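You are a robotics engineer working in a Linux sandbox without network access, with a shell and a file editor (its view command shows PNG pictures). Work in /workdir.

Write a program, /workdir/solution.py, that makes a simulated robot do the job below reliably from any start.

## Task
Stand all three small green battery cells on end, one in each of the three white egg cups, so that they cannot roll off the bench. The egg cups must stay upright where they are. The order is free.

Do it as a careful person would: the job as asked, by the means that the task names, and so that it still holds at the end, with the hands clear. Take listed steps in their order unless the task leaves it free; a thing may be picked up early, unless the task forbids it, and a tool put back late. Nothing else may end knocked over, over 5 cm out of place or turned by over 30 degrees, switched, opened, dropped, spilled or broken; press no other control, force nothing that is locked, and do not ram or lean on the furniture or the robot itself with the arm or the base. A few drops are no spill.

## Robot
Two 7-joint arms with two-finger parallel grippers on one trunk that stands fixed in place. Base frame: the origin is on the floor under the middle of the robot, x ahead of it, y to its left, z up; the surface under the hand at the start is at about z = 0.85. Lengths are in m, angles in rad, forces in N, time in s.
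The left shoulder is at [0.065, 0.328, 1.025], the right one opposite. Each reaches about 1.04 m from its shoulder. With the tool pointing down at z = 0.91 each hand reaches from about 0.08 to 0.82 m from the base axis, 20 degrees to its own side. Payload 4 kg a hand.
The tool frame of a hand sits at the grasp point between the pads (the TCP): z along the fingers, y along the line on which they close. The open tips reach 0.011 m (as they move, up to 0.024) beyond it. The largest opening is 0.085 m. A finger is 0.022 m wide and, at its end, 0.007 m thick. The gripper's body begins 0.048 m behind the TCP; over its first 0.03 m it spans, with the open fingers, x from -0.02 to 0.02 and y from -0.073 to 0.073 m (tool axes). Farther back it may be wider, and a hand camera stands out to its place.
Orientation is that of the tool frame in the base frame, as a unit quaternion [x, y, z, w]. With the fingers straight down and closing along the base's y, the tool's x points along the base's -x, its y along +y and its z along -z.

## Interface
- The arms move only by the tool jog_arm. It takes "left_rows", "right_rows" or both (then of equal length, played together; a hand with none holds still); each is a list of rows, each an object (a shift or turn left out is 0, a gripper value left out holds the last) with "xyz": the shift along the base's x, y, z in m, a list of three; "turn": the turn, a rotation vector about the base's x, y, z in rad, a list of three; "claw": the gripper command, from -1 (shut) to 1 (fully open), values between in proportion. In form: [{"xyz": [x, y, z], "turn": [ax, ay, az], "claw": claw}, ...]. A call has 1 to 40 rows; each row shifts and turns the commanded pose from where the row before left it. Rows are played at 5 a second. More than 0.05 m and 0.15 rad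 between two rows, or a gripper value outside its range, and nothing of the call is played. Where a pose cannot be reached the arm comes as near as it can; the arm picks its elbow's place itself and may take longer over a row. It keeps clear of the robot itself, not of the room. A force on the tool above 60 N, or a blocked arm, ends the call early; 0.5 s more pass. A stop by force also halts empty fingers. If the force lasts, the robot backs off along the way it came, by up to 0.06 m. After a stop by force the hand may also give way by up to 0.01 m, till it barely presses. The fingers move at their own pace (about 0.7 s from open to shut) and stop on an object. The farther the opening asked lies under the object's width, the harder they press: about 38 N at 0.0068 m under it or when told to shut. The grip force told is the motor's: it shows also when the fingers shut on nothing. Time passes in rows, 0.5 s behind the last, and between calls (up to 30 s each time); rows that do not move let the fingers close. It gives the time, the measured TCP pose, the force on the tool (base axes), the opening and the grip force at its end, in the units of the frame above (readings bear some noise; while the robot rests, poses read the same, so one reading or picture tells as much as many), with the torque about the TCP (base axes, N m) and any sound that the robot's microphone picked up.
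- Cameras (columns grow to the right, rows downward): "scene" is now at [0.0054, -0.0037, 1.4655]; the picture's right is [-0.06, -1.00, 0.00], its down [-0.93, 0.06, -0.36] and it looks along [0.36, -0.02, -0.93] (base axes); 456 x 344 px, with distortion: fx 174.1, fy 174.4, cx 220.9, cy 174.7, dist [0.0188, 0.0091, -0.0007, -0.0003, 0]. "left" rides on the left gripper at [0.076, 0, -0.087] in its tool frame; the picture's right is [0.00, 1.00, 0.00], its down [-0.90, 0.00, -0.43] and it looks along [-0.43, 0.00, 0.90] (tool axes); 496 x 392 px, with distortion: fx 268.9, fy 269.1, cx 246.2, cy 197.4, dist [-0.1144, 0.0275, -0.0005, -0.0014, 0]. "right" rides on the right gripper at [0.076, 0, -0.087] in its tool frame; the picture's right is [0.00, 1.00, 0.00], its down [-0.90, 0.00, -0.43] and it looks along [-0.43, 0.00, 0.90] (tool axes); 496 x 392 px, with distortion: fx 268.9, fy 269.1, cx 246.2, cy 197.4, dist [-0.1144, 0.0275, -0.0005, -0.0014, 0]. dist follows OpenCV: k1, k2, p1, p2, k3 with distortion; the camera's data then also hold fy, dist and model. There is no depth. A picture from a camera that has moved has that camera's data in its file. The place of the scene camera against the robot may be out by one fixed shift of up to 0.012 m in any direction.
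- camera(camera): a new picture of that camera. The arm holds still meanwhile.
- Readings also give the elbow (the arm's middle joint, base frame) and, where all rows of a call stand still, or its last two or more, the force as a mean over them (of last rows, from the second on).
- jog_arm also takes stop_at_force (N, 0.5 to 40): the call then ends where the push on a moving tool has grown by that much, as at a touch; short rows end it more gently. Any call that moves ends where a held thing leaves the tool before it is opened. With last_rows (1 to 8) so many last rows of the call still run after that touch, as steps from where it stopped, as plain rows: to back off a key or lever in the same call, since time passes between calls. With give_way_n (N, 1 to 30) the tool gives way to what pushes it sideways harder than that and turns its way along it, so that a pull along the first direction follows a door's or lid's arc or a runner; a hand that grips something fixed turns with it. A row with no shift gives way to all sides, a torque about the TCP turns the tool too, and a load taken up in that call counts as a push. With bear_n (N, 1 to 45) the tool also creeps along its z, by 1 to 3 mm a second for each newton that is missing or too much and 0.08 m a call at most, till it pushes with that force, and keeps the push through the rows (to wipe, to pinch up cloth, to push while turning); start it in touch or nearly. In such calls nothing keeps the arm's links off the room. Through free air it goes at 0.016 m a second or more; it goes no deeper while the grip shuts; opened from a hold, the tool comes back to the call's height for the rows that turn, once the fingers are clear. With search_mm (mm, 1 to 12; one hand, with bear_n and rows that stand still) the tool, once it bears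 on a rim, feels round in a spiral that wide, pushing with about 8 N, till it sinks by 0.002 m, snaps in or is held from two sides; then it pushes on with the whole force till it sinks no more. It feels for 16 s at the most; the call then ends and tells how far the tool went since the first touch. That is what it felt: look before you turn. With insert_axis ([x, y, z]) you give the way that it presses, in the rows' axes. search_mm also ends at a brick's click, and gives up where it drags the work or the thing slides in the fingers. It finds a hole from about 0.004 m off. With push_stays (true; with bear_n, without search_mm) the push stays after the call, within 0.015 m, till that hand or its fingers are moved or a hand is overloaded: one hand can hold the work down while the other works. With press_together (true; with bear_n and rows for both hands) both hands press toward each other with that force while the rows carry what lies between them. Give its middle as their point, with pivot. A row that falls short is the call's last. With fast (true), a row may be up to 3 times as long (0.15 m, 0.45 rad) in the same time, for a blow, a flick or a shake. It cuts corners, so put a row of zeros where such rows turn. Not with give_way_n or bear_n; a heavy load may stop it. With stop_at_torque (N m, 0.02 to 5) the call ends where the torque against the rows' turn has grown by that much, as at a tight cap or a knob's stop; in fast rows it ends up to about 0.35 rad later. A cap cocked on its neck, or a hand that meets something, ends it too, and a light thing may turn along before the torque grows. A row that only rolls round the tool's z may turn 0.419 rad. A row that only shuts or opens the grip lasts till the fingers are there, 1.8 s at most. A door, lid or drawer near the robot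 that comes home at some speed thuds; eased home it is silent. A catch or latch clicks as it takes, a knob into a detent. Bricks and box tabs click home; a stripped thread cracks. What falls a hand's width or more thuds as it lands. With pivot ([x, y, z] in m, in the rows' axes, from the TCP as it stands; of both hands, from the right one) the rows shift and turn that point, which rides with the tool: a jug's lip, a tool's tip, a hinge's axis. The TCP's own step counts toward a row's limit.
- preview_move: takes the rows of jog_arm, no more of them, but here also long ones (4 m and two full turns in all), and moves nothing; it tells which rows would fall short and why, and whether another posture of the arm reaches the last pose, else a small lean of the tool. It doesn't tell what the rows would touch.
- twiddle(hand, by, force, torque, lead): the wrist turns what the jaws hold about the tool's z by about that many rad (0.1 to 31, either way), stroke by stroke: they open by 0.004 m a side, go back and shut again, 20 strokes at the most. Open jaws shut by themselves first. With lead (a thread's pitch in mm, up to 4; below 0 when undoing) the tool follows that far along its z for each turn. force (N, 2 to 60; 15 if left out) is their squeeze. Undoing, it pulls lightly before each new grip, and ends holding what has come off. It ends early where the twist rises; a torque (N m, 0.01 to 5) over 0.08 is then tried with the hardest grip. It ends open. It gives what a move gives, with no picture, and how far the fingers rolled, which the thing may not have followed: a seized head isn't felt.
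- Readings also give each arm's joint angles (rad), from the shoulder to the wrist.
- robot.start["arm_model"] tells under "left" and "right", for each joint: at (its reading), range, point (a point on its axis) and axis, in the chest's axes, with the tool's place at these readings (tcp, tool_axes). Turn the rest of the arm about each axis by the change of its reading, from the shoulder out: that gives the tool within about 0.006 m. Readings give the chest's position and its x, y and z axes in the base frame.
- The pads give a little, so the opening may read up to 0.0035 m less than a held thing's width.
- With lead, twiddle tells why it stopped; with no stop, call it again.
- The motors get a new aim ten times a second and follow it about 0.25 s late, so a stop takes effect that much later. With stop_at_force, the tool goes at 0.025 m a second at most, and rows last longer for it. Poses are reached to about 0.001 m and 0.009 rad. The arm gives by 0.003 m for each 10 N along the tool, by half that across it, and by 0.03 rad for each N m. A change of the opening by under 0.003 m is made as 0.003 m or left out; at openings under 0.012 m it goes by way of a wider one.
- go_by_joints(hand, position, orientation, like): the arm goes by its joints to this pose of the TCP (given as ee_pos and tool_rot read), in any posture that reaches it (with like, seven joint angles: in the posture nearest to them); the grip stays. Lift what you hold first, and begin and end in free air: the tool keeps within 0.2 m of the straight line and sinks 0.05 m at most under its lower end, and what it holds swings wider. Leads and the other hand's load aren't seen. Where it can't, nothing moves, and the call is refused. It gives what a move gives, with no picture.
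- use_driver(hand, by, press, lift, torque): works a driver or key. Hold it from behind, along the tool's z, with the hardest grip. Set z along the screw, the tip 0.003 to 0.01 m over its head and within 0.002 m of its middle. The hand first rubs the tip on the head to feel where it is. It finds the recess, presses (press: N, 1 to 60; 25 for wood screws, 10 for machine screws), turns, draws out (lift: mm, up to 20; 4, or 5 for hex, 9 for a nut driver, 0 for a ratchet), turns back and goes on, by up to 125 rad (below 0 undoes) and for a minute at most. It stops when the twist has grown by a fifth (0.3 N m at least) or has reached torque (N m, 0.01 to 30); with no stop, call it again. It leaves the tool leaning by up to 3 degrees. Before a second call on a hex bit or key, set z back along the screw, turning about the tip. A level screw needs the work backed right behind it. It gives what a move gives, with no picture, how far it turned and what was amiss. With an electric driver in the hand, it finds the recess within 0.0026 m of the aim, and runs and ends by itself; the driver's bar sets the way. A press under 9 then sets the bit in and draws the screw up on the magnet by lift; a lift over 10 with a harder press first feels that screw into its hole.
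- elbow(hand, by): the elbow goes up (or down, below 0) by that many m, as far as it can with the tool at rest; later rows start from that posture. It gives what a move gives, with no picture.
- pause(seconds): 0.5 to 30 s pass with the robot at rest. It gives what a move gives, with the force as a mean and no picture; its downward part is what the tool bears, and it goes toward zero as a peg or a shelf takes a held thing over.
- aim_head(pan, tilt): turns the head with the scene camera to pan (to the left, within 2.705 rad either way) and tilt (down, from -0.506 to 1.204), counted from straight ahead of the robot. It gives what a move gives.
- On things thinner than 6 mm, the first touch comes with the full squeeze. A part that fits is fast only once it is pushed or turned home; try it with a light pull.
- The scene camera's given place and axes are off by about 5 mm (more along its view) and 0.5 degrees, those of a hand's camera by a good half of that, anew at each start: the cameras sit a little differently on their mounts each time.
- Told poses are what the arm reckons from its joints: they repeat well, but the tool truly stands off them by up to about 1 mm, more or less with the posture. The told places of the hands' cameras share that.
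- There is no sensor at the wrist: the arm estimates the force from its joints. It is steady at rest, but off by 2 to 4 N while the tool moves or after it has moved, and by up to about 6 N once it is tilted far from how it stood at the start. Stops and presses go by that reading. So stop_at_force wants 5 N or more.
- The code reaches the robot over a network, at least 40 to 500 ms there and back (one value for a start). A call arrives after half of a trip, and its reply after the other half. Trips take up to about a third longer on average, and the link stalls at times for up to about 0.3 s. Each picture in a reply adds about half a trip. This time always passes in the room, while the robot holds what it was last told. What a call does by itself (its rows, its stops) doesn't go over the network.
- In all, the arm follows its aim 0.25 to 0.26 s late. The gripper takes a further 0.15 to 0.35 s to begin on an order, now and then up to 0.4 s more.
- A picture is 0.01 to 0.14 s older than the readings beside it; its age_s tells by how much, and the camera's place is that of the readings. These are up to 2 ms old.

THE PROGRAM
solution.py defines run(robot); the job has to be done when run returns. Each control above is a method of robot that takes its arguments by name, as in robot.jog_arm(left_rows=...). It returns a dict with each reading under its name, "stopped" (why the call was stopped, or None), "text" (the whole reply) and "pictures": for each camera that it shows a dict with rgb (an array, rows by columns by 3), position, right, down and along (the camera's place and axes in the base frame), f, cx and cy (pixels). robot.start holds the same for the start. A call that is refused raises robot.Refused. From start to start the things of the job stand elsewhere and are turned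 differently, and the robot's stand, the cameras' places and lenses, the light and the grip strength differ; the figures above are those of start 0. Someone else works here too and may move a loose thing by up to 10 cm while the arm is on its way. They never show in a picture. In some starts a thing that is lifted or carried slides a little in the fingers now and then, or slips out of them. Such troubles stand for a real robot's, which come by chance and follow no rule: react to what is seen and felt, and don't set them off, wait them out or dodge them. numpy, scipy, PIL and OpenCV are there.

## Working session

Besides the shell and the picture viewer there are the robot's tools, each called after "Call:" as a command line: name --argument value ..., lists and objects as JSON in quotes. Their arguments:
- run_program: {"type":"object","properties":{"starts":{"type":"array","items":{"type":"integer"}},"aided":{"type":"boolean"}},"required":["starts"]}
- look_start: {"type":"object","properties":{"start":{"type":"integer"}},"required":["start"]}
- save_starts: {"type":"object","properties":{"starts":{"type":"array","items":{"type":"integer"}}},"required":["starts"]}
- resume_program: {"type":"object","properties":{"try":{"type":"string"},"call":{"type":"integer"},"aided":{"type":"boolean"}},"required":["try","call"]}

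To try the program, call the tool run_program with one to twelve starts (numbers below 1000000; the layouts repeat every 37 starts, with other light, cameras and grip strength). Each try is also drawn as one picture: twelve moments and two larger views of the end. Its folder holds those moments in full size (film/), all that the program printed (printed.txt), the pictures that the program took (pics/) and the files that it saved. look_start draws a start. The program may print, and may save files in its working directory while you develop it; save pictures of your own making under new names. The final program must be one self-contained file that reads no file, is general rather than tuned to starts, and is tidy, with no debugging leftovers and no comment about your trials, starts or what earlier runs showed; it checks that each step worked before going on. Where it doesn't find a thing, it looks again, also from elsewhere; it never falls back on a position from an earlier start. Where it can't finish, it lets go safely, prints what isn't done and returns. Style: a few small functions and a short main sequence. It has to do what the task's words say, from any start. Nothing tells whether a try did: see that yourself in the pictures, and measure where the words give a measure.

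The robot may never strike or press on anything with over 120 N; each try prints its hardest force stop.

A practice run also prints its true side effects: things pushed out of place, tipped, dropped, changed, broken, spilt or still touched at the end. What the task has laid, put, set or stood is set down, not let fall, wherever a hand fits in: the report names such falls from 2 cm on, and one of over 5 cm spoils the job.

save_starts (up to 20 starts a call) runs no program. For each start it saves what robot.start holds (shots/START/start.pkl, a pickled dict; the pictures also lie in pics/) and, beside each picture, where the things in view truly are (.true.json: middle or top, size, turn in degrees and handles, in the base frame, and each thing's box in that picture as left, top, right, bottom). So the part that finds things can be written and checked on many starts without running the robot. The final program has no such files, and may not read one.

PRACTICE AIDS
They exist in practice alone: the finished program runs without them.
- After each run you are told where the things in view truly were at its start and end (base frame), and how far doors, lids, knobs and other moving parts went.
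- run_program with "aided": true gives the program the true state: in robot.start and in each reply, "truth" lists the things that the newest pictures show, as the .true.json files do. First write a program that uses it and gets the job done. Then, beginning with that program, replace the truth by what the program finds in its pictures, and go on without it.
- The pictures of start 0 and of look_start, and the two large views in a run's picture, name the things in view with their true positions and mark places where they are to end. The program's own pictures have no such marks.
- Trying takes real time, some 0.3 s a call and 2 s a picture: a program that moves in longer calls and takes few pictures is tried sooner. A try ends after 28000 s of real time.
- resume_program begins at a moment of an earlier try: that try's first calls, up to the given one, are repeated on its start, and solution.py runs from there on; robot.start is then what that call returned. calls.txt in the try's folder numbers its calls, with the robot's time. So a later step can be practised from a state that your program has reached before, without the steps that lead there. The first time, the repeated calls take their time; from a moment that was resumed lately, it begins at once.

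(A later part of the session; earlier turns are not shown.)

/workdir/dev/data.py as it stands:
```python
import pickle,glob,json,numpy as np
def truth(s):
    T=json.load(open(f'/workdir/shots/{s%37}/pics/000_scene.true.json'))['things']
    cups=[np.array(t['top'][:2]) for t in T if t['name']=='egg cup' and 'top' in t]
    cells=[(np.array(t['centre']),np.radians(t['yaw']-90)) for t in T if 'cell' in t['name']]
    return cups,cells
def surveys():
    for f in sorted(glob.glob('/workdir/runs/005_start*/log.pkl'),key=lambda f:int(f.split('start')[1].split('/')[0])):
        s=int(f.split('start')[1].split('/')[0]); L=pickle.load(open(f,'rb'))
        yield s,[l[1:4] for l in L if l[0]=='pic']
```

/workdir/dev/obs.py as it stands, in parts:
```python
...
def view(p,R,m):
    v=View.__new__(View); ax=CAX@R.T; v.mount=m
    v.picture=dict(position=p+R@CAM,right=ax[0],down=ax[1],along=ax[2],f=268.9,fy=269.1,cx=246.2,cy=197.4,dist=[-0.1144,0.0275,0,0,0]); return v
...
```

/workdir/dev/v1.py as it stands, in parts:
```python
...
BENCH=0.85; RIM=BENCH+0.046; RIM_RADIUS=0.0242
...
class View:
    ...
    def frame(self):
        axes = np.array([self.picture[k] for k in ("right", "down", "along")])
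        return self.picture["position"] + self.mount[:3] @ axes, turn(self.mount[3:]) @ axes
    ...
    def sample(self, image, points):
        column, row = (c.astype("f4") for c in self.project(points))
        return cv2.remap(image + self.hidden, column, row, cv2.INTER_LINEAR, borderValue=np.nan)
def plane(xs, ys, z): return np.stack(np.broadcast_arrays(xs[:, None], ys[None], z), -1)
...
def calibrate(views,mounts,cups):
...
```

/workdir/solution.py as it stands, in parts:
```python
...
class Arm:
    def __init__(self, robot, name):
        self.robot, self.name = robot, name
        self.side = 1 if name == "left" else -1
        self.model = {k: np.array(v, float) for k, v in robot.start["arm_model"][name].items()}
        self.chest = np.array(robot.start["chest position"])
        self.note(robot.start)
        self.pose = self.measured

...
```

View /workdir/dev/m.png

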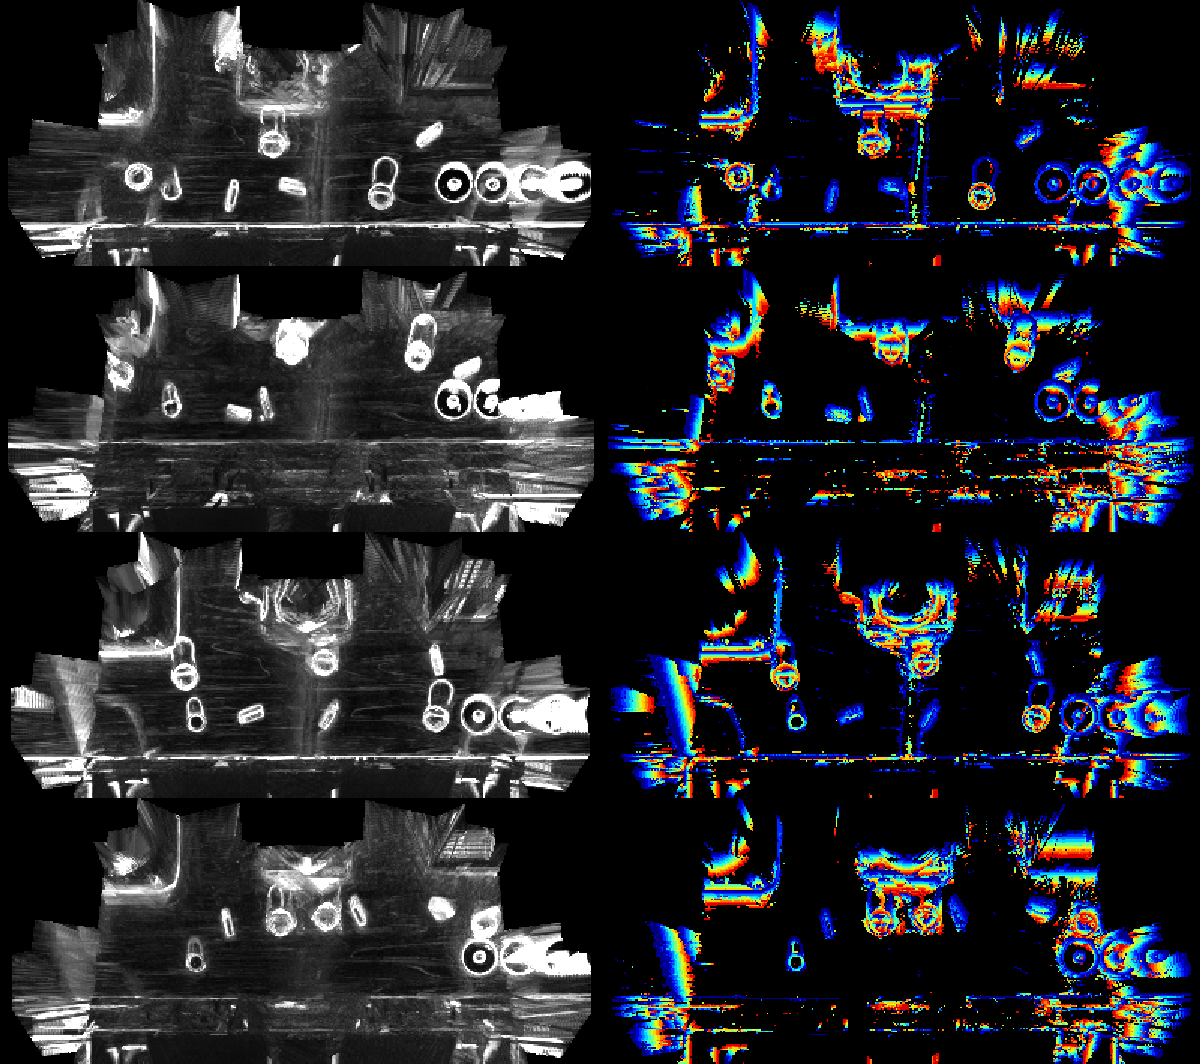

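```bash
cd /workdir/dev; cat > w2.py <<'E'
from v1 import *
rows=[]
def edges(v):
    L=cv2.GaussianBlur(np.dstack([v.pale,1.5*v.green]),(0,0),1.2)
    return np.linalg.norm(np.gradient(L,axis=(0,1)),axis=(0,3))
XS,YS=np.arange(0.18,0.6,0.003),np.arange(-0.5,0.5,0.003)
for s,P in surveys():
    M=np.zeros((2,6)); V=[View(p[2],M[int(p[0]=='right')]) for p in P[:8]]
    cups,_=truth(s); calibrate(V,M,[np.r_[c,RIM] for c in cups])
    E=[edges(v) for v in V]
    hs=np.arange(0,0.036,0.005); S=[]
    for h in hs:
        m=np.array([v.sample(e,plane(XS,YS,BENCH+h)) for v,e in zip(V,E)])
        S.append(np.where(np.isfinite(m).sum(0)>=2,np.nanmin(m,0),0))
    S=np.array(S); best=S.max(0); H=hs[S.argmax(0)]
    col=cv2.applyColorMap((H/0.04*255).astype('u1'),cv2.COLORMAP_JET)*(best>0.07)[...,None]
    g=np.array([v.sample(np.hypot(*np.gradient(v.blue-v.pale)),plane(XS,YS,BENCH)) for v in V])
    prof=np.nanmedian(np.nanmedian(g,0)[:,60:-60],1); i=np.nanargmax(prof[:70]); 
    T=json.load(open(f'/workdir/shots/{s}/pics/000_scene.true.json'))['things']; dx=[t for t in T if t['name']=='butter churn'][0]
    print(s,'edge %.3f'%XS[i],'dx %.2f'%(dx.get('centre',dx.get('top'))[0]-.55),(np.sort(prof[:70])[::-1][:6]*100))
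    rows.append(np.maximum(np.repeat((best*600).clip(0,50)[...,None],3,2),col)[::-1].astype('u1'))
cv2.imwrite('m.png',np.vstack([np.hstack(rows[i:i+3]) for i in range(0,12,3)]))
E
python w2.py
```

```text
Traceback (most recent call last):
  File "/workdir/dev/w2.py", line 19, in <module>
    T=json.load(open(f'/workdir/shots/{s}/pics/000_scene.true.json'))['things']; dx=[t for t in T if t['name']=='butter churn'][0]
                                                                                    ~~~~~~~~~~~~~~~~~~~~~~~~~~~~~~~~~~~~~~~~~~~^^^
IndexError: list index out of range
```

```bash
cd /workdir/dev; python - <<'E'
import json
for s in (2,8):
    T=json.load(open(f'/workdir/shots/{s}/pics/000_scene.true.json'))['things']
    for t in T:
        if 'cell' not in t['name'] and 'cup' not in t['name']: print(s,{k:v for k,v in t.items() if k!='box'})
E
sed -i "s/t\['name'\]=='butter churn'/t['name']=='churn lid'/" w2.py; python w2.py
```

```text
2 {'name': 'fruit dryer switch', 'centre': [0.481, 0.25, 1.132], 'handles': [[0.476, 0.25, 1.13]], 'moves': 'turns', 'axis': [0.0, 1.0, 0.0], 'pivot': [0.49, 0.25, 1.135], 'now': -0.0, 'shut_open': [0.0, 36.0]}
2 {'name': 'churn lid', 'centre': [0.547, -0.04, 1.006], 'handles': [[0.47, -0.04, 1.006]], 'moves': 'turns', 'axis': [0.0, 1.0, 0.0], 'pivot': [0.622, -0.04, 1.006], 'now': -0.0, 'shut_open': [0.0, 100.0]}
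2 {'name': 'stand mixer head', 'centre': [0.621, -0.42, 1.136], 'handles': [[0.444, -0.42, 1.138]], 'moves': 'turns', 'axis': [0.0, 1.0, 0.0], 'pivot': [0.745, -0.42, 1.082], 'now': 0.0, 'shut_open': [0.0, 50.0]}
2 {'name': 'churn crank', 'centre': [0.55, -0.141, 0.914], 'handles': [[0.55, -0.148, 0.905]], 'moves': 'turns', 'axis': [0.0, 1.0, 0.0], 'pivot': [0.55, -0.106, 0.95], 'now': -0.0, 'shut_open': [0.0, 360.0]}
2 {'name': 'stand mixer beater', 'centre': [0.54, -0.42, 0.981], 'moves': 'turns', 'axis': [0.0, 0.0, 1.0], 'pivot': [0.54, -0.42, 1.038], 'now': 0.0, 'shut_open': [0.0, 180.0]}
2 {'name': 'churn beater', 'centre': [0.55, -0.054, 0.95], 'moves': 'turns', 'axis': [0.0, 1.0, 0.0], 'pivot': [0.55, -0.04, 0.95], 'now': -0.0, 'shut_open': [0.0, 360.0]}
2 {'name': 'mixer bowl', 'centre': [0.54, -0.438, 0.966], 'size': [0.237, 0.2, 0.15], 'yaw': -90.0, 'tilt': 0, 'foot_top_z': [0.89, 1.041], 'handles': [[0.54, -0.55, 0.99]]}
2 {'name': 'rubber bung', 'centre': [0.3, -0.26, 0.865], 'size': [0.036, 0.036, 0.03], 'yaw': -90.0, 'tilt': 0, 'foot_top_z': [0.85, 0.88]}
8 {'name': 'churn lid', 'centre': [0.647, -0.04, 1.006], 'handles': [[0.57, -0.04, 1.006]], 'moves': 'turns', 'axis': [0.0, 1.0, 0.0], 'pivot': [0.722, -0.04, 1.006], 'now': -0.0, 'shut_open': [0.0, 100.0]}
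8 {'name': 'rubber bung', 'centre': [0.4, -0.26, 0.865], 'size': [0.036, 0.036, 0.03], 'yaw': -90.0, 'tilt': 0, 'foot_top_z': [0.85, 0.88]}
8 {'name': 'fruit dryer door', 'centre': [0.583, 0.347, 0.985], 'handles': [[0.548, 0.23, 0.985]], 'moves': 'turns', 'axis': [0.0, 0.0, -1.0], 'pivot': [0.578, 0.5, 0.85], 'now': 0.0, 'shut_open': [0.0, 120.0]}
8 {'name': 'churn beater', 'centre': [0.65, -0.054, 0.95], 'moves': 'turns', 'axis': [0.0, 1.0, 0.0], 'pivot': [0.65, -0.04, 0.95], 'now': -0.0, 'shut_open': [0.0, 360.0]}
8 {'name': 'churn crank', 'centre': [0.65, -0.141, 0.914], 'handles': [[0.65, -0.148, 0.905]], 'moves': 'turns', 'axis': [0.0, 1.0, 0.0], 'pivot': [0.65, -0.106, 0.95], 'now': -0.0, 'shut_open': [0.0, 360.0]}
8 {'name': 'apple ring', 'centre': [0.41, 0.306, 0.854], 'size': [0.068, 0.059, 0.008], 'yaw': -90.0, 'tilt': 0, 'foot_top_z': [0.85, 0.858]}
8 {'name': 'butter churn', 'centre': [0.65, -0.04, 0.925], 'size': [0.17, 0.17, 0.15], 'yaw': -90.0, 'tilt': 0, 'foot_top_z': [0.85, 1.0]}
2 edge 0.228 dx -0.00 [28.4 18.8 14.7  9.   8.8  8.2]
3 edge 0.279 dx 0.05 [22.5 17.3 17.1 15.5 14.3  9.1]
4 edge 0.231 dx -0.00 [35.7 26.1 19.7 13.9 13.9 11.8]
5 edge 0.279 dx 0.05 [22.1 19.1 11.7 11.1  9.8  8.8]
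8 edge 0.327 dx 0.10 [23.  19.5 15.6 12.1  9.6  8.5]
9 edge 0.279 dx 0.05 [27.3 18.3 13.7 10.5  9.8  7.3]
11 edge 0.228 dx -0.00 [29.3 25.5 10.7 10.1  9.8  7.4]
15 edge 0.231 dx -0.00 [24.3 21.4  9.6  8.4  8.1  6.4]
17 edge 0.327 dx 0.10 [24.2 18.2 14.4 13.2 12.   7.3]
21 edge 0.210 dx 0.10 [16.7 16.6  9.3  7.5  7.2  6.5]
22 edge 0.282 dx 0.05 [32.9 12.8 10.5 10.   9.2  8.1]
24 edge 0.330 dx 0.10 [27.1 17.3 12.3  8.   7.6  7.4]
```

View /workdir/dev/m.png

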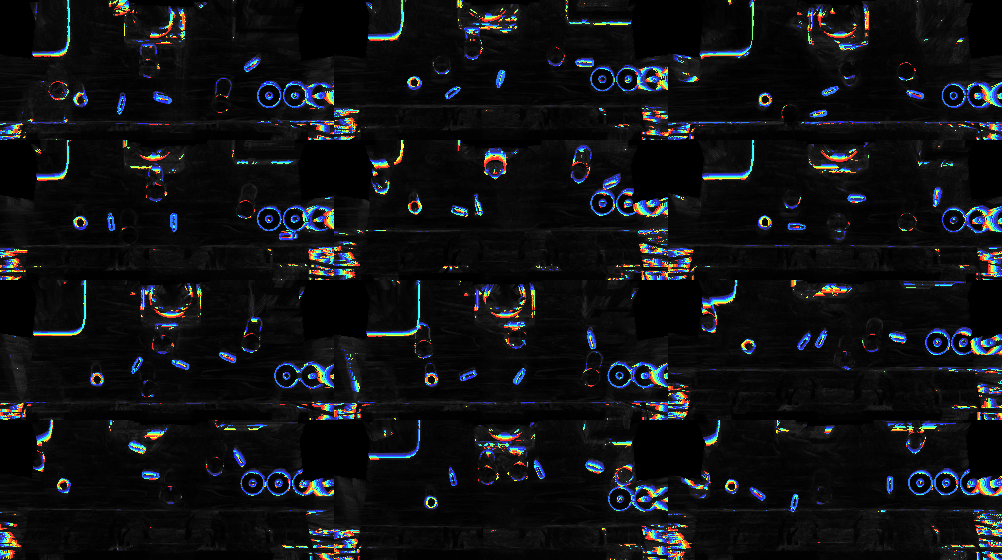

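```bash
cd /workdir/dev
cat > a_head.py <<'E'
"""Stand three green battery cells on their flat ends, one in each of three egg cups.

Each round surveys the bench with both hand cameras, plans one move and carries it out.
A cell is gripped at its silver end by a leaning hand, which then leans the other way to
upend it. A cell that leaves no room for that grip is first laid down in a better place.
Poses are (position, rotation matrix) pairs in the robot's base frame.
"""
import itertools
from collections import namedtuple

import cv2
import numpy as np
from scipy import ndimage
from scipy.optimize import least_squares
from scipy.spatial.transform import Rotation

COUNT = 3
BENCH = 0.85
CUP_FLOOR, RIM, RIM_RADIUS = BENCH + 0.022, BENCH + 0.046, 0.0242
LENGTH, GREEN_LENGTH, RADIUS = 0.05, 0.037, 0.00675
AHEAD, LEFT, UP = np.eye(3)
FINGERS_DOWN = np.diag([-1.0, 1.0, -1.0])

Cell = namedtuple("Cell", "foot axis")


def turn(vector):
    return cv2.Rodrigues(np.asarray(vector, float))[0]


def turn_between(a, b):
    return Rotation.from_matrix(b @ a.T).as_rotvec()


def unit(vectors):
    return vectors / (np.linalg.norm(vectors, axis=-1, keepdims=True) + 1e-12)


def level(angles):
    return np.stack([np.cos(angles), np.sin(angles), np.zeros_like(angles)], -1)


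def apart(a, b):
    return np.linalg.norm((a - b)[..., :2], axis=-1)


def grid(xs, ys, z):
    return np.stack(np.broadcast_arrays(xs[:, None], ys[None], z), -1)


def middle(cell):
    return cell.foot + LENGTH / 2 * cell.axis

E
cat > b_see.py <<'E'
class View:
    """A hand camera's picture as colour features; mount is its error of place and aim."""

    def __init__(self, picture, mount):
        self.picture, self.mount = picture, mount
        smooth = cv2.GaussianBlur(picture["rgb"].astype("f4"), (0, 0), 0.6)
        red, green, blue = np.log(smooth + 8).transpose(2, 0, 1)
        row, column = np.indices(red.shape)
        fingers = (row > 228) & (abs(column - picture["cx"]) > 78) | (row > 345)
        colour = cv2.GaussianBlur(np.dstack([blue - red, 1.5 * (green - np.maximum(red, blue))]), (0, 0), 1.2)
        features = (blue, blue - red, np.minimum(green - np.maximum(red, blue), 0.45),
                    np.linalg.norm(np.gradient(colour, axis=(0, 1)), axis=(0, 3)))
        self.bright, self.pale, self.green, self.edges = (np.where(fingers, np.nan, f) for f in features)

    def place(self):
        axes = np.array([self.picture[k] for k in ("right", "down", "along")])
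        return self.picture["position"] + self.mount[:3] @ axes, turn(self.mount[3:]) @ axes

    def project(self, points):
        position, axes = self.place()
        local = (points - position) @ axes.T
        x, y = (local[..., i] / np.maximum(local[..., 2], 1e-3) for i in (0, 1))
        k1, k2, p1, p2, _ = self.picture["dist"]
        r2 = x * x + y * y
        gain = 1 + k1 * r2 + k2 * r2 * r2 + 2 * p1 * y + 2 * p2 * x
        return np.array([self.picture["cx"] + self.picture["f"] * (x * gain + p2 * r2),
                         self.picture["cy"] + self.picture["fy"] * (y * gain + p1 * r2)])

    def sample(self, image, points):
        """The image's values at a 2-D array of points, NaN where they are out of sight."""
        return cv2.remap(image, *self.project(points).astype("f4"), cv2.INTER_LINEAR, borderValue=np.nan)

    def shows(self, point):
        around = point + 0.028 * level(np.arange(12) * np.pi / 6)
        return np.isfinite(self.sample(self.pale, around[None])).all()


def search_area(step, z):
    return grid(np.arange(0.16, 0.66, step), np.arange(-0.54, 0.54, step), z)


def agreed(views, feature, points):
    """The least value of a feature among the views, where at least two of them see the point."""
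    values = np.array([view.sample(getattr(view, feature), points) for view in views])
    return np.where(np.isfinite(values).sum(0) >= 2, np.fmin.reduce(values), -1)


def peaks(score, points, spacing, least):
    while score.max() > least:
        best = points.reshape(-1, 3)[score.argmax()]
        score = np.where(apart(points, best) < spacing, least, score)
        yield best


def rim_score(view, points):
    """How well a pale ring of a rim's size fits at each point of a level grid, from -1 to 1."""
    step = points[1, 0, 0] - points[0, 0, 0]
    half = round(RIM_RADIUS / step) + 4
    offsets = np.mgrid[-half:half + 1, -half:half + 1] * step
    radius = np.hypot(*offsets) + 1e-9
    ring = np.exp(-0.5 * ((radius - RIM_RADIUS) / step) ** 2)
    score = 0
    for image in (view.bright, view.pale):
        slopes = np.array(np.gradient(view.sample(image, points), step))
        slopes = np.nan_to_num(slopes / np.hypot(np.hypot(*slopes), 60))
        for slope, kernel in zip(slopes, offsets / radius * ring / ring.sum()):
            score = score - cv2.filter2D(slope, -1, kernel, borderType=cv2.BORDER_CONSTANT) / 2
    return score


def fit_rim(view, near):
    """The middle of the rim within about 15 mm of a point, and how well it fits."""
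    offsets = np.arange(-86, 87) * 0.0005
    points = grid(near[0] + offsets, near[1] + offsets, RIM)
    score, points = (cv2.resize(a[55:-55, 55:-55], None, fx=3, fy=3, interpolation=cv2.INTER_CUBIC)
                     for a in (rim_score(view, points), points))
    return points.reshape(-1, 3)[score.argmax()], score.max()


def find_cups(views, mounts):
    """The middles of the rims; the cameras' mount errors are fitted along with them."""
    points = search_area(0.001, RIM)
    votes = sum(np.maximum(cv2.dilate(rim_score(view, points), np.ones((13, 13))) - 0.35, 0) for view in views)
    rough = list(itertools.islice(peaks(cv2.GaussianBlur(votes, (0, 0), 4), points, 0.04, 0.2), COUNT))
    fits = [(view, k, *fit_rim(view, cup)) for k, cup in enumerate(rough) for view in views if view.shows(cup)]
    sights = [(view, k, view.project(rim)) for view, k, rim, score in fits if score > 0.35]

    def misfit(values):
        mounts[:] = values[:12].reshape(2, 6)
        cups = np.c_[values[12:].reshape(-1, 2), [RIM] * len(rough)]
        pixels = [(view.project(cups[k]) - pixel) / 0.4 for view, k, pixel in sights]
        return np.concatenate(pixels + list(mounts / np.repeat([0.003, 0.005], 3)))

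    first = np.concatenate([np.zeros(12)] + [cup[:2] for cup in rough])
    values = least_squares(misfit, first, loss="soft_l1", f_scale=1.5, x_scale=0.001).x
    misfit(values)
    return [np.r_[cup, RIM] for cup in values[12:].reshape(-1, 2)]


def cell_score(view, feet, axes):
    """For each guessed cell, how much its body is greener, and its cap paler, than their borders."""
    along, across = (a.ravel() for a in np.meshgrid(np.arange(-0.004, 0.055, 0.002), np.arange(-7, 8) * 0.0015))
    inside = abs(across) < RADIUS
    body = inside & (along > -0.001) & (along < GREEN_LENGTH)
    cap = inside & (along > GREEN_LENGTH) & (along < LENGTH)
    sideways = unit(np.cross(axes, feet + LENGTH / 2 * axes - view.place()[0]))
    surface = np.c_[along + 0.001, across, np.sqrt(np.maximum(RADIUS ** 2 - across ** 2, 0))]
    points = feet[:, None] + surface @ np.stack([axes, sideways, np.cross(axes, sideways)], 1)
    score = 0
    for image, part, border, weight in ((view.green, body, ~body & (along < GREEN_LENGTH + 0.004), 1),
                                        (view.pale, cap, ~inside & (along > GREEN_LENGTH), 0.2)):
        values = view.sample(image, points)
        score = score + weight * (values[:, part].mean(1) - values[:, border].mean(1))
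    return np.nan_to_num(score)


def fit_cell(views, cell, shift, swing):
    """Random search for the best fitting cell; shift and swing are its first spreads along x, y, z."""
    random = np.random.default_rng(0)
    for scale in 0.8 ** np.arange(16):
        noise = scale * random.normal(size=(2, 60, 3)) * (np.arange(60) > 0)[:, None]
        axes = unit(cell.axis + noise[0] * swing)
        pivot = GREEN_LENGTH / 2 * (cell.axis - axes) * np.sign(shift)
        feet = cell.foot + pivot + noise[1] * shift
        scores = sum(cell_score(view, feet, axes) for view in views) / max(len(views), 1) + np.zeros(60)
        cell = Cell(feet[scores.argmax()], axes[scores.argmax()])
    return cell, scores.max()


def flipped(cell):
    return Cell(cell.foot + GREEN_LENGTH * cell.axis, -cell.axis)


def fit_either_way(views, cell, freedom):
    cell, _ = fit_cell(views, cell, 0.005 * freedom, 1.5 * freedom)
    return max((fit_cell(views, c, 0.002 * freedom, 0.1 * freedom) for c in (cell, flipped(cell))),
               key=lambda fit: fit[1])
E
cat > t_see.py <<'E'
import sys,time; sys.path.insert(0,'/workdir/dev')
from data import *
exec(open('a_head.py').read()+open('b_see.py').read())
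np.set_printoptions(precision=1, suppress=True, linewidth=170)
for s,P in surveys():
    t=time.time(); M=np.zeros((2,6)); V=[View(p[2],M[int(p[0]=='right')]) for p in P[:8]]
    cups,cells=truth(s)
    C=find_cups(V,M); E=np.array([min((c[:2]-t_ for t_ in cups),key=np.linalg.norm) for c in C])*1000
    pts=search_area(0.001,RIM)
    votes=cv2.GaussianBlur(sum(np.maximum(cv2.dilate(rim_score(v, pts), np.ones((13, 13))) - 0.35, 0) for v in V),(0,0),4)
    pk=list(itertools.islice(peaks(votes,pts,.04,0.01),5)); vs=[votes.ravel()[apart(pts,p).argmin()] for p in pk]
    print(s,'cups',E.ravel(),np.round(vs,2).tolist() and ['%.2f'%v for v in vs],'%.1fs'%(time.time()-t)); t=time.time()
    pts=search_area(0.002,BENCH+RADIUS); g=agreed(V,'green',pts); g=cv2.GaussianBlur(np.maximum(g,-.2),(0,0),2)
    out=[]
    for p in itertools.islice(peaks(g,pts,0.025,0.0),5):
        W=[v for v in V if v.shows(p)]
        c,sc=fit_either_way(W,Cell(p-GREEN_LENGTH/2*AHEAD,AHEAD),AHEAD+LEFT)
        sf=fit_cell(W,flipped(c),0.002*(AHEAD+LEFT),0.1*(AHEAD+LEFT))[1]
        tc=min(cells,key=lambda t:apart(t[0],p)); a=level(tc[1]); e=middle(c)-tc[0]
        out.append('g%.2f n%d sc%.2f/%.2f'%(g.ravel()[apart(pts,p).argmin()],len(W),sc,sf)+(' e%.1f,%.1f a%.0f'%(e@a*1000,e@np.cross(UP,a)*1000,np.degrees(np.arccos(min(1,c.axis@a)))) if apart(tc[0],p)<.03 else ' FALSE'))
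    print('   ',' | '.join(out),'%.1fs'%(time.time()-t))
E
python t_see.py
```

```text
2 cups [-1.4 -0.3 -1.3 -0.7 -0.2 -0.1] ['1.89', '1.86', '1.78', '0.06', '0.04'] 2.3s
    g0.38 n4 sc0.69/0.58 e-0.5,-1.4 a0 | g0.36 n5 sc0.54/0.49 e-11.0,-0.7 a178 | g0.35 n6 sc0.65/0.56 e-1.4,-0.1 a0 1.4s
3 cups [-1.  -1.8 -0.8 -0.5 -0.3 -2.3] ['1.79', '1.67', '1.60', '0.14', '0.09'] 2.3s
    g0.29 n4 sc0.70/0.59 e2.7,1.0 a1 | g0.28 n5 sc0.57/0.43 e0.5,1.9 a1 | g0.27 n5 sc0.56/0.47 e-1.0,-0.7 a0 1.3s
4 cups [ 0.8  1.7  0.6 -0.1 -0.3  0.5] ['1.96', '1.72', '1.42', '0.06', '0.05'] 2.4s
    g0.33 n4 sc0.62/0.52 e0.4,1.4 a0 | g0.27 n4 sc0.45/0.40 e-3.3,0.4 a2 | g0.24 n6 sc0.49/0.42 e0.9,-0.5 a0 | g0.03 n4 sc0.62/0.52 e0.4,1.4 a0 | g0.01 n2 sc0.01/0.00 FALSE 1.9s
5 cups [-0.3 -0.6  0.9 -0.6  0.1 -1. ] ['2.18', '1.56', '1.33', '0.10', '0.08'] 2.3s
    g0.38 n4 sc0.70/0.57 e-0.5,-1.8 a1 | g0.36 n5 sc0.56/0.52 e0.7,-0.5 a0 | g0.36 n6 sc0.62/0.55 e-0.3,0.0 a1 | g0.02 n0 sc0.00/0.00 FALSE | g0.02 n4 sc0.70/0.60 e-0.5,-1.8 a1 1.8s
8 cups [-1.8 -2.1 -3.  -1.1 -2.5 -5. ] ['1.43', '0.85', '0.63', '0.09', '0.07'] 2.3s
    g0.38 n3 sc0.69/0.62 e-3.3,-0.5 a0 | g0.16 n4 sc0.47/0.43 e-2.3,-1.7 a1 | g0.08 n5 sc0.40/0.34 e-0.6,-0.3 a3 1.1s
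9 cups [ 0.4 -1.  -1.6 -0.8  0.  -0.4] ['2.08', '1.65', '1.65', '0.16', '0.07'] 2.5s
    g0.37 n3 sc0.80/0.70 e1.4,-0.9 a1 | g0.34 n4 sc0.62/0.53 e-1.7,-0.3 a0 | g0.21 n5 sc0.52/0.43 e-1.2,-0.6 a1 | g0.02 n4 sc0.62/0.53 e-1.8,-0.3 a1 | g0.00 n4 sc0.12/0.12 FALSE 1.9s
11 cups [ 0.4  0.4 -0.1  0.5  0.5  1.3] ['1.68', '1.51', '1.45', '0.10', '0.07'] 2.4s
    g0.37 n7 sc0.63/0.55 e-1.1,-0.1 a1 | g0.34 n6 sc0.67/0.54 e-1.5,1.1 a1 | g0.31 n4 sc0.65/0.54 e-1.2,2.0 a1 | g0.01 n2 sc0.05/0.02 FALSE | g0.01 n2 sc0.06/0.06 FALSE 2.0s
15 cups [-0.6  0.3  0.1  1.4  0.6 -0.3] ['1.68', '1.62', '1.56', '0.06', '0.04'] 2.4s
    g0.36 n4 sc0.65/0.59 e0.6,-0.0 a1 | g0.33 n6 sc0.64/0.56 e0.9,0.7 a2 | g0.31 n7 sc0.54/0.52 e-11.8,0.2 a180 1.6s
17 cups [-0.7 -0.1 -0.5  0.4  0.2 -1.7] ['2.10', '1.39', '0.60', '0.08', '0.08'] 2.4s
    g0.36 n5 sc0.66/0.58 e-0.8,-0.2 a1 | g0.36 n4 sc0.63/0.58 e-0.8,0.1 a1 | g0.33 n4 sc0.69/0.58 e-0.6,0.8 a0 1.3s
21 cups [-1.5  0.3 -2.5 -0.3  3.1 -1.9] ['2.01', '1.35', '0.47', '0.09', '0.04'] 2.4s
    g0.38 n4 sc0.67/0.59 e-2.0,-0.3 a0 | g0.31 n4 sc0.63/0.52 e0.2,0.2 a1 | g0.29 n3 sc0.77/0.65 e0.6,-1.4 a2 1.1s
22 cups [1.  0.5 0.8 1.3 1.3 1.1] ['1.51', '1.30', '0.84', '0.12', '0.08'] 2.3s
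    g0.37 n4 sc0.69/0.58 e0.2,-3.0 a0 | g0.35 n4 sc0.60/0.53 e-0.2,1.1 a0 | g0.28 n4 sc0.55/0.51 e-1.1,0.7 a1 1.2s
24 cups [ 0.1 -0.4 -0.6 -0.4 -1.3  1.5] ['2.22', '1.61', '0.51', '0.07', '0.04'] 2.4s
    g0.34 n5 sc0.58/0.53 e-0.2,0.7 a0 | g0.31 n4 sc0.65/0.58 e-1.0,0.1 a1 | g0.29 n5 sc0.64/0.56 e0.0,-0.3 a1 1.4s
```

```bash
cd /workdir/dev; cat > t_crop.py <<'E'
import sys,time; sys.path.insert(0,'/workdir/dev')
from data import *
exec(open('a_head.py').read()+open('b_see.py').read())
rows=[]
for s,P in surveys():
    if s not in (2,15,8): continue
    M=np.zeros((2,6)); V=[View(p[2],M[int(p[0]=='right')]) for p in P[:8]]
    cups,cells=truth(s); find_cups(V,M)
    for c,az in cells:
        a=level(az); b=np.cross(UP,a); pts=c+np.arange(-40,40,.5)[None,:,None]*.001*a+np.arange(-20,20,.5)[:,None,None]*.001*b
        ims=[cv2.remap(v.picture['rgb'],*v.project(pts).astype('f4'),cv2.INTER_CUBIC) for v in V if v.shows(c)]
        ims+= [np.zeros_like(ims[0])]*(7-len(ims)); rows.append(np.hstack(ims))
im=np.vstack(rows); cv2.imwrite('m.png',(255*(im[...,::-1]/255)**0.75).astype('u1'))
E
python t_crop.py
```

```text
(no output)
```

View /workdir/dev/m.png

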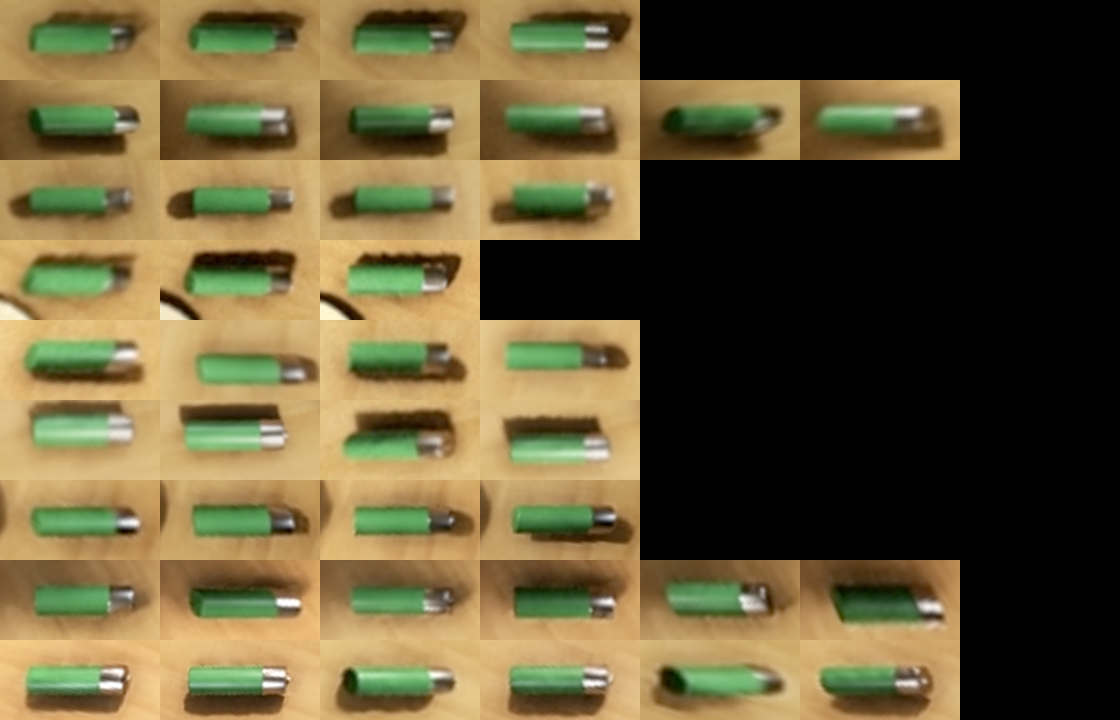

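```bash
cd /workdir/dev; python - <<'E'
s=open('b_see.py').read()
a=s.index('def cell_score'); b=s.index('def fit_cell')
s=s[:a]+'''def cell_score(view, feet, axes):
    """For each guessed cell, how much its body is greener, and its cap paler, than their borders."""
    along, across = (a.ravel() for a in np.meshgrid(np.arange(-0.003, 0.05, 0.002), np.arange(-7, 8) * 0.0015))
    inside = abs(across) < RADIUS
    body = inside & (along > 0) & (along < GREEN_LENGTH + 0.0005)
    cap = inside & ~body & (along > 0)
    sight = feet + GREEN_LENGTH / 2 * axes - view.place()[0]
    sideways = unit(np.cross(axes, sight))
    shows_foot = (sight * axes).sum(1, keepdims=True) > 0
    bulge = np.sqrt(np.maximum(RADIUS ** 2 - across ** 2, 0))
    bulge = bulge * np.where(shows_foot, np.clip(along / GREEN_LENGTH * 2 - 1, -1, 1), 1)
    surface = np.stack(np.broadcast_arrays(along, across, bulge), -1)
    points = feet[:, None] + surface @ np.stack([axes, sideways, np.cross(axes, sideways)], 1)
    green, pale = view.sample(view.green, points), view.sample(view.pale, points)
    return np.nan_to_num(green[:, body].mean(1) - green[:, ~body & (along < GREEN_LENGTH + 0.005)].mean(1)
                         + 0.4 * (pale[:, cap].mean(1) - pale[:, ~inside & (along > GREEN_LENGTH)].mean(1)))


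'''+s[b:]
open('b_see.py','w').write(s)
E
python t_see.py | grep -v cups
```

```text
    g0.38 n4 sc0.78/0.69 e-0.0,-1.5 a0 | g0.36 n5 sc0.59/0.53 e-4.7,-0.5 a2 | g0.35 n6 sc0.77/0.62 e-0.4,-0.0 a1 1.4s
    g0.29 n4 sc0.82/0.59 e2.2,1.0 a1 | g0.28 n5 sc0.63/0.53 e0.1,1.8 a0 | g0.27 n5 sc0.63/0.46 e-1.3,-0.8 a0 1.3s
    g0.33 n4 sc0.71/0.51 e0.2,1.4 a1 | g0.27 n4 sc0.50/0.44 e-2.4,0.4 a2 | g0.24 n6 sc0.54/0.44 e1.1,-0.6 a0 | g0.03 n4 sc0.71/0.51 e0.2,1.4 a1 | g0.01 n2 sc0.01/0.01 FALSE 1.9s
    g0.38 n4 sc0.81/0.75 e0.6,-1.7 a1 | g0.36 n5 sc0.59/0.54 e0.9,0.0 a4 | g0.36 n6 sc0.70/0.54 e-0.7,-0.0 a1 | g0.02 n0 sc0.00/0.00 FALSE | g0.02 n4 sc0.81/0.75 e0.5,-1.7 a1 1.8s
    g0.38 n3 sc0.77/0.72 e-1.9,-0.4 a0 | g0.16 n4 sc0.50/0.45 e-1.8,-1.7 a1 | g0.08 n5 sc0.46/0.33 e-1.0,-0.2 a3 1.2s
    g0.37 n3 sc0.91/0.66 e1.1,-0.9 a1 | g0.34 n4 sc0.68/0.61 e-1.3,-0.3 a1 | g0.21 n5 sc0.59/0.50 e-1.1,-0.6 a1 | g0.02 n4 sc0.68/0.61 e-1.2,-0.3 a1 | g0.00 n4 sc0.15/0.10 FALSE 1.9s
    g0.37 n7 sc0.70/0.53 e-1.4,-0.3 a2 | g0.34 n6 sc0.78/0.57 e-1.3,1.1 a1 | g0.31 n4 sc0.76/0.57 e-1.1,2.0 a1 | g0.01 n2 sc0.05/0.04 FALSE | g0.01 n2 sc0.08/0.06 FALSE 2.2s
    g0.36 n4 sc0.73/0.58 e1.2,-0.1 a1 | g0.33 n6 sc0.72/0.54 e0.9,0.7 a2 | g0.31 n7 sc0.70/0.57 e-2.1,0.1 a1 1.7s
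    g0.36 n5 sc0.75/0.59 e-0.5,-0.3 a1 | g0.36 n4 sc0.71/0.59 e-0.6,0.1 a1 | g0.33 n4 sc0.82/0.69 e-0.9,0.8 a1 1.3s
    g0.38 n4 sc0.75/0.69 e-0.8,-0.3 a1 | g0.31 n4 sc0.73/0.50 e0.0,0.3 a1 | g0.29 n3 sc0.92/0.61 e0.4,-1.4 a2 1.1s
    g0.37 n4 sc0.80/0.70 e-0.1,-3.0 a0 | g0.35 n4 sc0.64/0.61 e0.4,1.1 a0 | g0.28 n4 sc0.61/0.56 e-0.3,0.7 a1 1.2s
    g0.34 n5 sc0.62/0.51 e-0.6,0.3 a2 | g0.31 n4 sc0.72/0.58 e-0.4,0.3 a2 | g0.29 n5 sc0.70/0.55 e-0.0,-0.6 a3 1.4s
```

```bash
cd /workdir/dev; python - <<'E'
s=open('b_see.py').read()
s=s.replace("features = (blue, blue - red,","features = (blue, blue - green,").replace("+ 0.4 * (pale","+ 0.7 * (pale")
open('b_see.py','w').write(s)
E
python t_see.py
```

```text
2 cups [-1.3 -0.3 -1.1 -0.6 -0.1 -0.1] ['1.70', '1.62', '1.56'] 2.4s
    g0.38 n4 sc0.79/0.54 e0.7,-1.5 a0 | g0.37 n5 sc0.55/0.51 e1.0,-1.3 a5 | g0.35 n6 sc0.80/0.50 e0.2,-0.1 a0 1.3s
3 cups [-0.8 -1.7 -0.2 -2.3 -0.6 -0.4] ['1.57', '1.43', '1.40', '0.08', '0.04'] 2.3s
    g0.29 n4 sc0.83/0.58 e2.8,1.0 a1 | g0.28 n5 sc0.64/0.41 e0.7,1.7 a0 | g0.27 n5 sc0.64/0.44 e-0.5,-0.8 a0 1.3s
4 cups [ 0.9  1.5  0.7 -0.  -0.2  0.5] ['1.71', '1.53', '1.24', '0.04'] 2.2s
    g0.33 n4 sc0.73/0.51 e0.7,1.4 a1 | g0.27 n4 sc0.51/0.33 e-1.2,0.5 a2 | g0.24 n6 sc0.55/0.36 e2.2,-0.9 a1 | g0.03 n4 sc0.73/0.51 e0.7,1.3 a1 | g0.01 n2 sc0.01/0.00 FALSE 1.8s
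5 cups [-0.1 -0.4  0.9 -0.5  0.3 -0.5] ['1.92', '1.38', '1.15', '0.05', '0.04'] 2.3s
    g0.38 n4 sc0.81/0.52 e0.9,-1.5 a2 | g0.36 n5 sc0.60/0.52 e1.5,0.3 a4 | g0.35 n6 sc0.70/0.53 e-0.3,-0.5 a2 | g0.02 n0 sc0.00/0.00 FALSE | g0.02 n4 sc0.81/0.52 e0.8,-1.4 a2 1.7s
8 cups [-1.8 -2.2 -3.2 -1.4 -2.7 -5.2] ['1.24', '0.71', '0.53', '0.05', '0.02'] 2.2s
    g0.38 n3 sc0.77/0.60 e-1.1,-0.7 a0 | g0.14 n4 sc0.52/0.41 e-1.3,-1.9 a1 | g0.08 n3 sc0.77/0.60 e-0.9,-0.8 a0 | g0.05 n5 sc0.44/0.30 e-0.4,0.2 a5 1.3s
9 cups [ 0.3 -1.1 -1.5 -0.7  0.  -0.4] ['1.73', '1.48', '1.40', '0.09'] 2.2s
    g0.37 n3 sc0.91/0.68 e1.3,-1.0 a2 | g0.34 n4 sc0.69/0.51 e-0.9,-0.3 a1 | g0.21 n5 sc0.61/0.40 e-0.7,-0.6 a1 | g0.02 n4 sc0.69/0.51 e-0.9,-0.3 a1 | g0.00 n4 sc0.16/0.11 FALSE 1.8s
11 cups [0.4 0.4 0.1 0.6 0.7 1.3] ['1.43', '1.28', '1.22', '0.02'] 2.2s
    g0.38 n7 sc0.72/0.52 e-0.6,-0.5 a2 | g0.33 n6 sc0.82/0.49 e-0.8,1.2 a1 | g0.31 n4 sc0.79/0.53 e-0.7,2.0 a1 | g0.01 n2 sc0.00/0.00 FALSE | g0.01 n2 sc0.04/0.02 FALSE 1.9s
15 cups [-0.6  0.4 -0.3  1.3  0.8 -0.3] ['1.46', '1.42', '1.39', '0.01'] 2.2s
    g0.36 n4 sc0.75/0.55 e1.7,-0.0 a1 | g0.34 n6 sc0.74/0.52 e1.1,0.6 a2 | g0.30 n7 sc0.72/0.49 e-1.7,-0.0 a0 1.5s
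17 cups [-0.7 -0.1 -0.4  0.4  0.1 -1.7] ['1.87', '1.09', '0.52', '0.04', '0.04'] 2.2s
    g0.36 n5 sc0.76/0.56 e0.0,-0.4 a1 | g0.36 n4 sc0.71/0.55 e0.2,0.1 a1 | g0.33 n4 sc0.83/0.55 e-0.4,0.8 a0 1.2s
21 cups [-1.4  0.  -1.7 -0.3  3.2 -1.5] ['1.71', '1.13', '0.41', '0.06', '0.01'] 2.1s
    g0.38 n4 sc0.78/0.55 e0.2,0.0 a0 | g0.32 n4 sc0.76/0.49 e0.1,0.1 a1 | g0.30 n3 sc0.96/0.62 e0.4,-1.4 a2 0.9s
22 cups [1.  0.6 0.8 0.9 1.3 1.2] ['1.32', '1.18', '0.74', '0.06', '0.02'] 2.1s
    g0.37 n4 sc0.82/0.56 e0.6,-3.1 a0 | g0.35 n4 sc0.65/0.51 e1.2,0.9 a1 | g0.29 n4 sc0.61/0.47 e0.5,0.7 a1 1.0s
24 cups [ 0.2 -0.1 -0.6 -0.5 -1.2  1.2] ['2.01', '1.43', '0.47', '0.03', '0.01'] 2.1s
    g0.34 n5 sc0.63/0.51 e0.1,-0.0 a4 | g0.32 n4 sc0.73/0.56 e0.3,0.5 a3 | g0.31 n5 sc0.71/0.56 e0.3,-0.7 a3 1.2s
```

```bash
cd /workdir/dev; python - <<'E'
s=open('b_see.py').read()
a=s.index('def cell_score')
s=s[:a]+'''def on_cell(view, feet, axes, along, across):
    """Points on the side that each cell turns to the camera, or beside it, as (cell, point, xyz)."""
    sight = feet + GREEN_LENGTH / 2 * axes - view.place()[0]
    sideways = unit(np.cross(axes, sight))
    shows_foot = (sight * axes).sum(1, keepdims=True) > 0
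    bulge = np.sqrt(np.maximum(RADIUS ** 2 - across ** 2, 0))
    bulge = bulge * np.where(shows_foot, np.clip(along / GREEN_LENGTH * 2 - 1, -1, 1), 1)
    surface = np.stack(np.broadcast_arrays(along, across, bulge), -1)
    return feet[:, None] + surface @ np.stack([axes, sideways, np.cross(axes, sideways)], 1)


def body_score(view, feet, axes):
    """How much greener than its border the body of each guessed cell is."""
    along, across = np.mgrid[-2.5:27, -7:8].reshape(2, -1) * [[GREEN_LENGTH / 25], [RADIUS / 4.5]]
    body = (abs(across) < RADIUS) & (along > 0) & (along < GREEN_LENGTH)
    green = view.sample(view.green, on_cell(view, feet, axes, along, across))
    return np.nan_to_num(green[:, body].mean(1) - green[:, ~body].mean(1))


def cap_score(views, cell):
    """How pale it is where the cell's silver cap would be."""
    along, across = np.mgrid[0.040:0.0485:0.001, -0.004:0.0045:0.001].reshape(2, -1)
    return np.mean([view.sample(view.pale, on_cell(view, cell.foot[None], cell.axis[None], along, across))
                    for view in views])


def fit_cell(views, cell, shift, swing):
    """Random search for the best fitting cell; shift and swing are its first spreads along x, y, z."""
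    random = np.random.default_rng(0)
    for scale in 0.8 ** np.arange(18):
        noise = scale * random.normal(size=(2, 60, 3)) * (np.arange(60) > 0)[:, None]
        axes = unit(cell.axis + noise[0] * swing)
        feet = cell.foot + noise[1] * shift + GREEN_LENGTH / 2 * (cell.axis - axes) * np.sign(shift)
        scores = np.mean([body_score(view, feet, axes) for view in views], 0)
        cell = Cell(feet[scores.argmax()], axes[scores.argmax()])
    return cell, scores.max()


def fit_unknown_cell(views, near, freedom):
    """The same for a cell that may point any way."""
    cell, _ = fit_cell(views, Cell(near - GREEN_LENGTH / 2 * AHEAD, AHEAD), 0.005 * freedom, 1.5 * freedom)
    flipped = Cell(cell.foot + GREEN_LENGTH * cell.axis, -cell.axis)
    return fit_cell(views, max(cell, flipped, key=lambda c: cap_score(views, c)), 0.002 * freedom, 0.1 * freedom)
'''
s=s.replace('''def agreed(views, feature, points):
    """The least value of a feature among the views, where at least two of them see the point."""
    values = np.array([view.sample(getattr(view, feature), points) for view in views])
    return np.where(np.isfinite(values).sum(0) >= 2, np.fmin.reduce(values), -1)
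''','''def agreed(views, feature, points, share):
    """The value of a feature that this share of the views reach, and at least two of them."""
    values = -np.sort([-view.sample(getattr(view, feature), points) for view in views], 0)
    rank = np.maximum(np.ceil(share * np.isfinite(values).sum(0)), 2).astype(int) - 1
    return np.nan_to_num(np.take_along_axis(values, rank[None], 0)[0], nan=-0.2)
''')
open('b_see.py','w').write(s)
s=open('t_see.py').read()
s=s.replace("agreed(V,'green',pts)","agreed(V,'green',pts,0.6)").replace("fit_either_way(W,Cell(p-GREEN_LENGTH/2*AHEAD,AHEAD),AHEAD+LEFT)","fit_unknown_cell(W,p,AHEAD+LEFT)")
s=s.replace("sf=fit_cell(W,flipped(c),0.002*(AHEAD+LEFT),0.1*(AHEAD+LEFT))[1]","sf=cap_score(W,c)-cap_score(W,Cell(c.foot+GREEN_LENGTH*c.axis,-c.axis)); c3,s3=fit_unknown_cell(W,p,np.ones(3))")
s=s.replace("W=[v for v in V if v.shows(p)]","W=[v for v in V if v.shows(p)]\n        if len(W)<2: continue").replace("pts,0.025,0.0)","pts,0.03,0.08)").replace("sc%.2f/%.2f'%","sc%.2f/%.2f pol%.2f'%").replace("sc,sf)","sc,s3,sf)")
open('t_see.py','w').write(s)
E
python t_see.py | grep -v cups
```

```text
    g0.39 n4 sc0.58/0.59 pol0.26 e2.2,-1.6 a1 | g0.38 n5 sc0.56/0.56 polnan e-11.9,-0.3 a180 | g0.38 n6 sc0.55/0.55 pol0.57 e1.3,0.0 a1 1.0s
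    g0.40 n4 sc0.58/0.58 pol0.55 e4.1,1.0 a1 | g0.38 n5 sc0.48/0.48 pol0.38 e0.9,-0.8 a0 | g0.37 n4 sc0.53/0.55 pol0.29 e1.5,1.6 a1 0.9s
    g0.38 n4 sc0.53/0.53 pol0.41 e1.7,1.5 a0 | g0.35 n6 sc0.44/0.44 pol0.29 e3.7,-0.4 a1 | g0.34 n4 sc0.41/0.42 pol0.43 e0.4,0.4 a1 1.0s
    g0.40 n6 sc0.55/0.56 pol0.34 e0.3,-0.1 a0 | g0.39 n4 sc0.57/0.58 pol0.39 e2.7,-1.8 a0 | g0.38 n5 sc0.52/0.53 pol0.14 e1.9,-0.5 a0 1.1s
    g0.40 n3 sc0.60/0.61 pol0.23 e-0.3,-0.7 a0 | g0.37 n4 sc0.42/0.44 pol0.15 e-0.5,-2.0 a1 | g0.26 n5 sc0.31/0.41 pol0.20 e0.5,-0.5 a7 0.8s
    g0.40 n4 sc0.53/0.55 pol0.39 e0.8,-0.1 a0 | g0.39 n3 sc0.70/0.70 pol0.52 e2.0,-0.8 a0 | g0.27 n5 sc0.42/0.43 pol0.38 e0.5,-0.6 a1 0.8s
    g0.39 n4 sc0.53/0.54 pol0.43 e0.8,2.0 a1 | g0.39 n7 sc0.56/0.56 pol0.40 e0.4,-0.1 a1 | g0.38 n6 sc0.54/0.54 pol0.39 e0.9,1.1 a1 1.2s
    g0.38 n4 sc0.58/0.59 pol0.32 e2.7,0.1 a0 | g0.37 n6 sc0.56/0.59 pol0.39 e2.2,0.4 a1 | g0.37 n7 sc0.54/0.54 polnan e0.7,0.2 a0 1.1s
    g0.40 n5 sc0.58/0.58 pol0.33 e1.2,-0.2 a0 | g0.39 n4 sc0.57/0.57 pol0.27 e1.1,-0.1 a0 | g0.37 n4 sc0.59/0.59 pol0.45 e1.4,0.7 a0 0.9s
    g0.40 n3 sc0.67/0.69 pol0.53 e1.4,-1.3 a1 | g0.39 n4 sc0.60/0.60 pol0.43 e1.1,0.1 a1 | g0.39 n4 sc0.53/0.53 pol0.37 e1.8,0.2 a0 0.7s
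    g0.40 n5 sc0.52/0.53 pol0.29 e1.7,0.5 a0 | g0.40 n4 sc0.57/0.58 pol0.39 e1.6,-3.0 a0 | g0.39 n4 sc0.54/0.55 pol0.38 e2.0,1.2 a1 0.9s
    g0.37 n5 sc0.54/0.56 pol0.23 e0.7,0.7 a0 | g0.37 n5 sc0.57/0.58 pol0.31 e0.7,-0.3 a1 | g0.35 n4 sc0.59/0.59 pol0.33 e1.5,0.1 a0 0.9s
```

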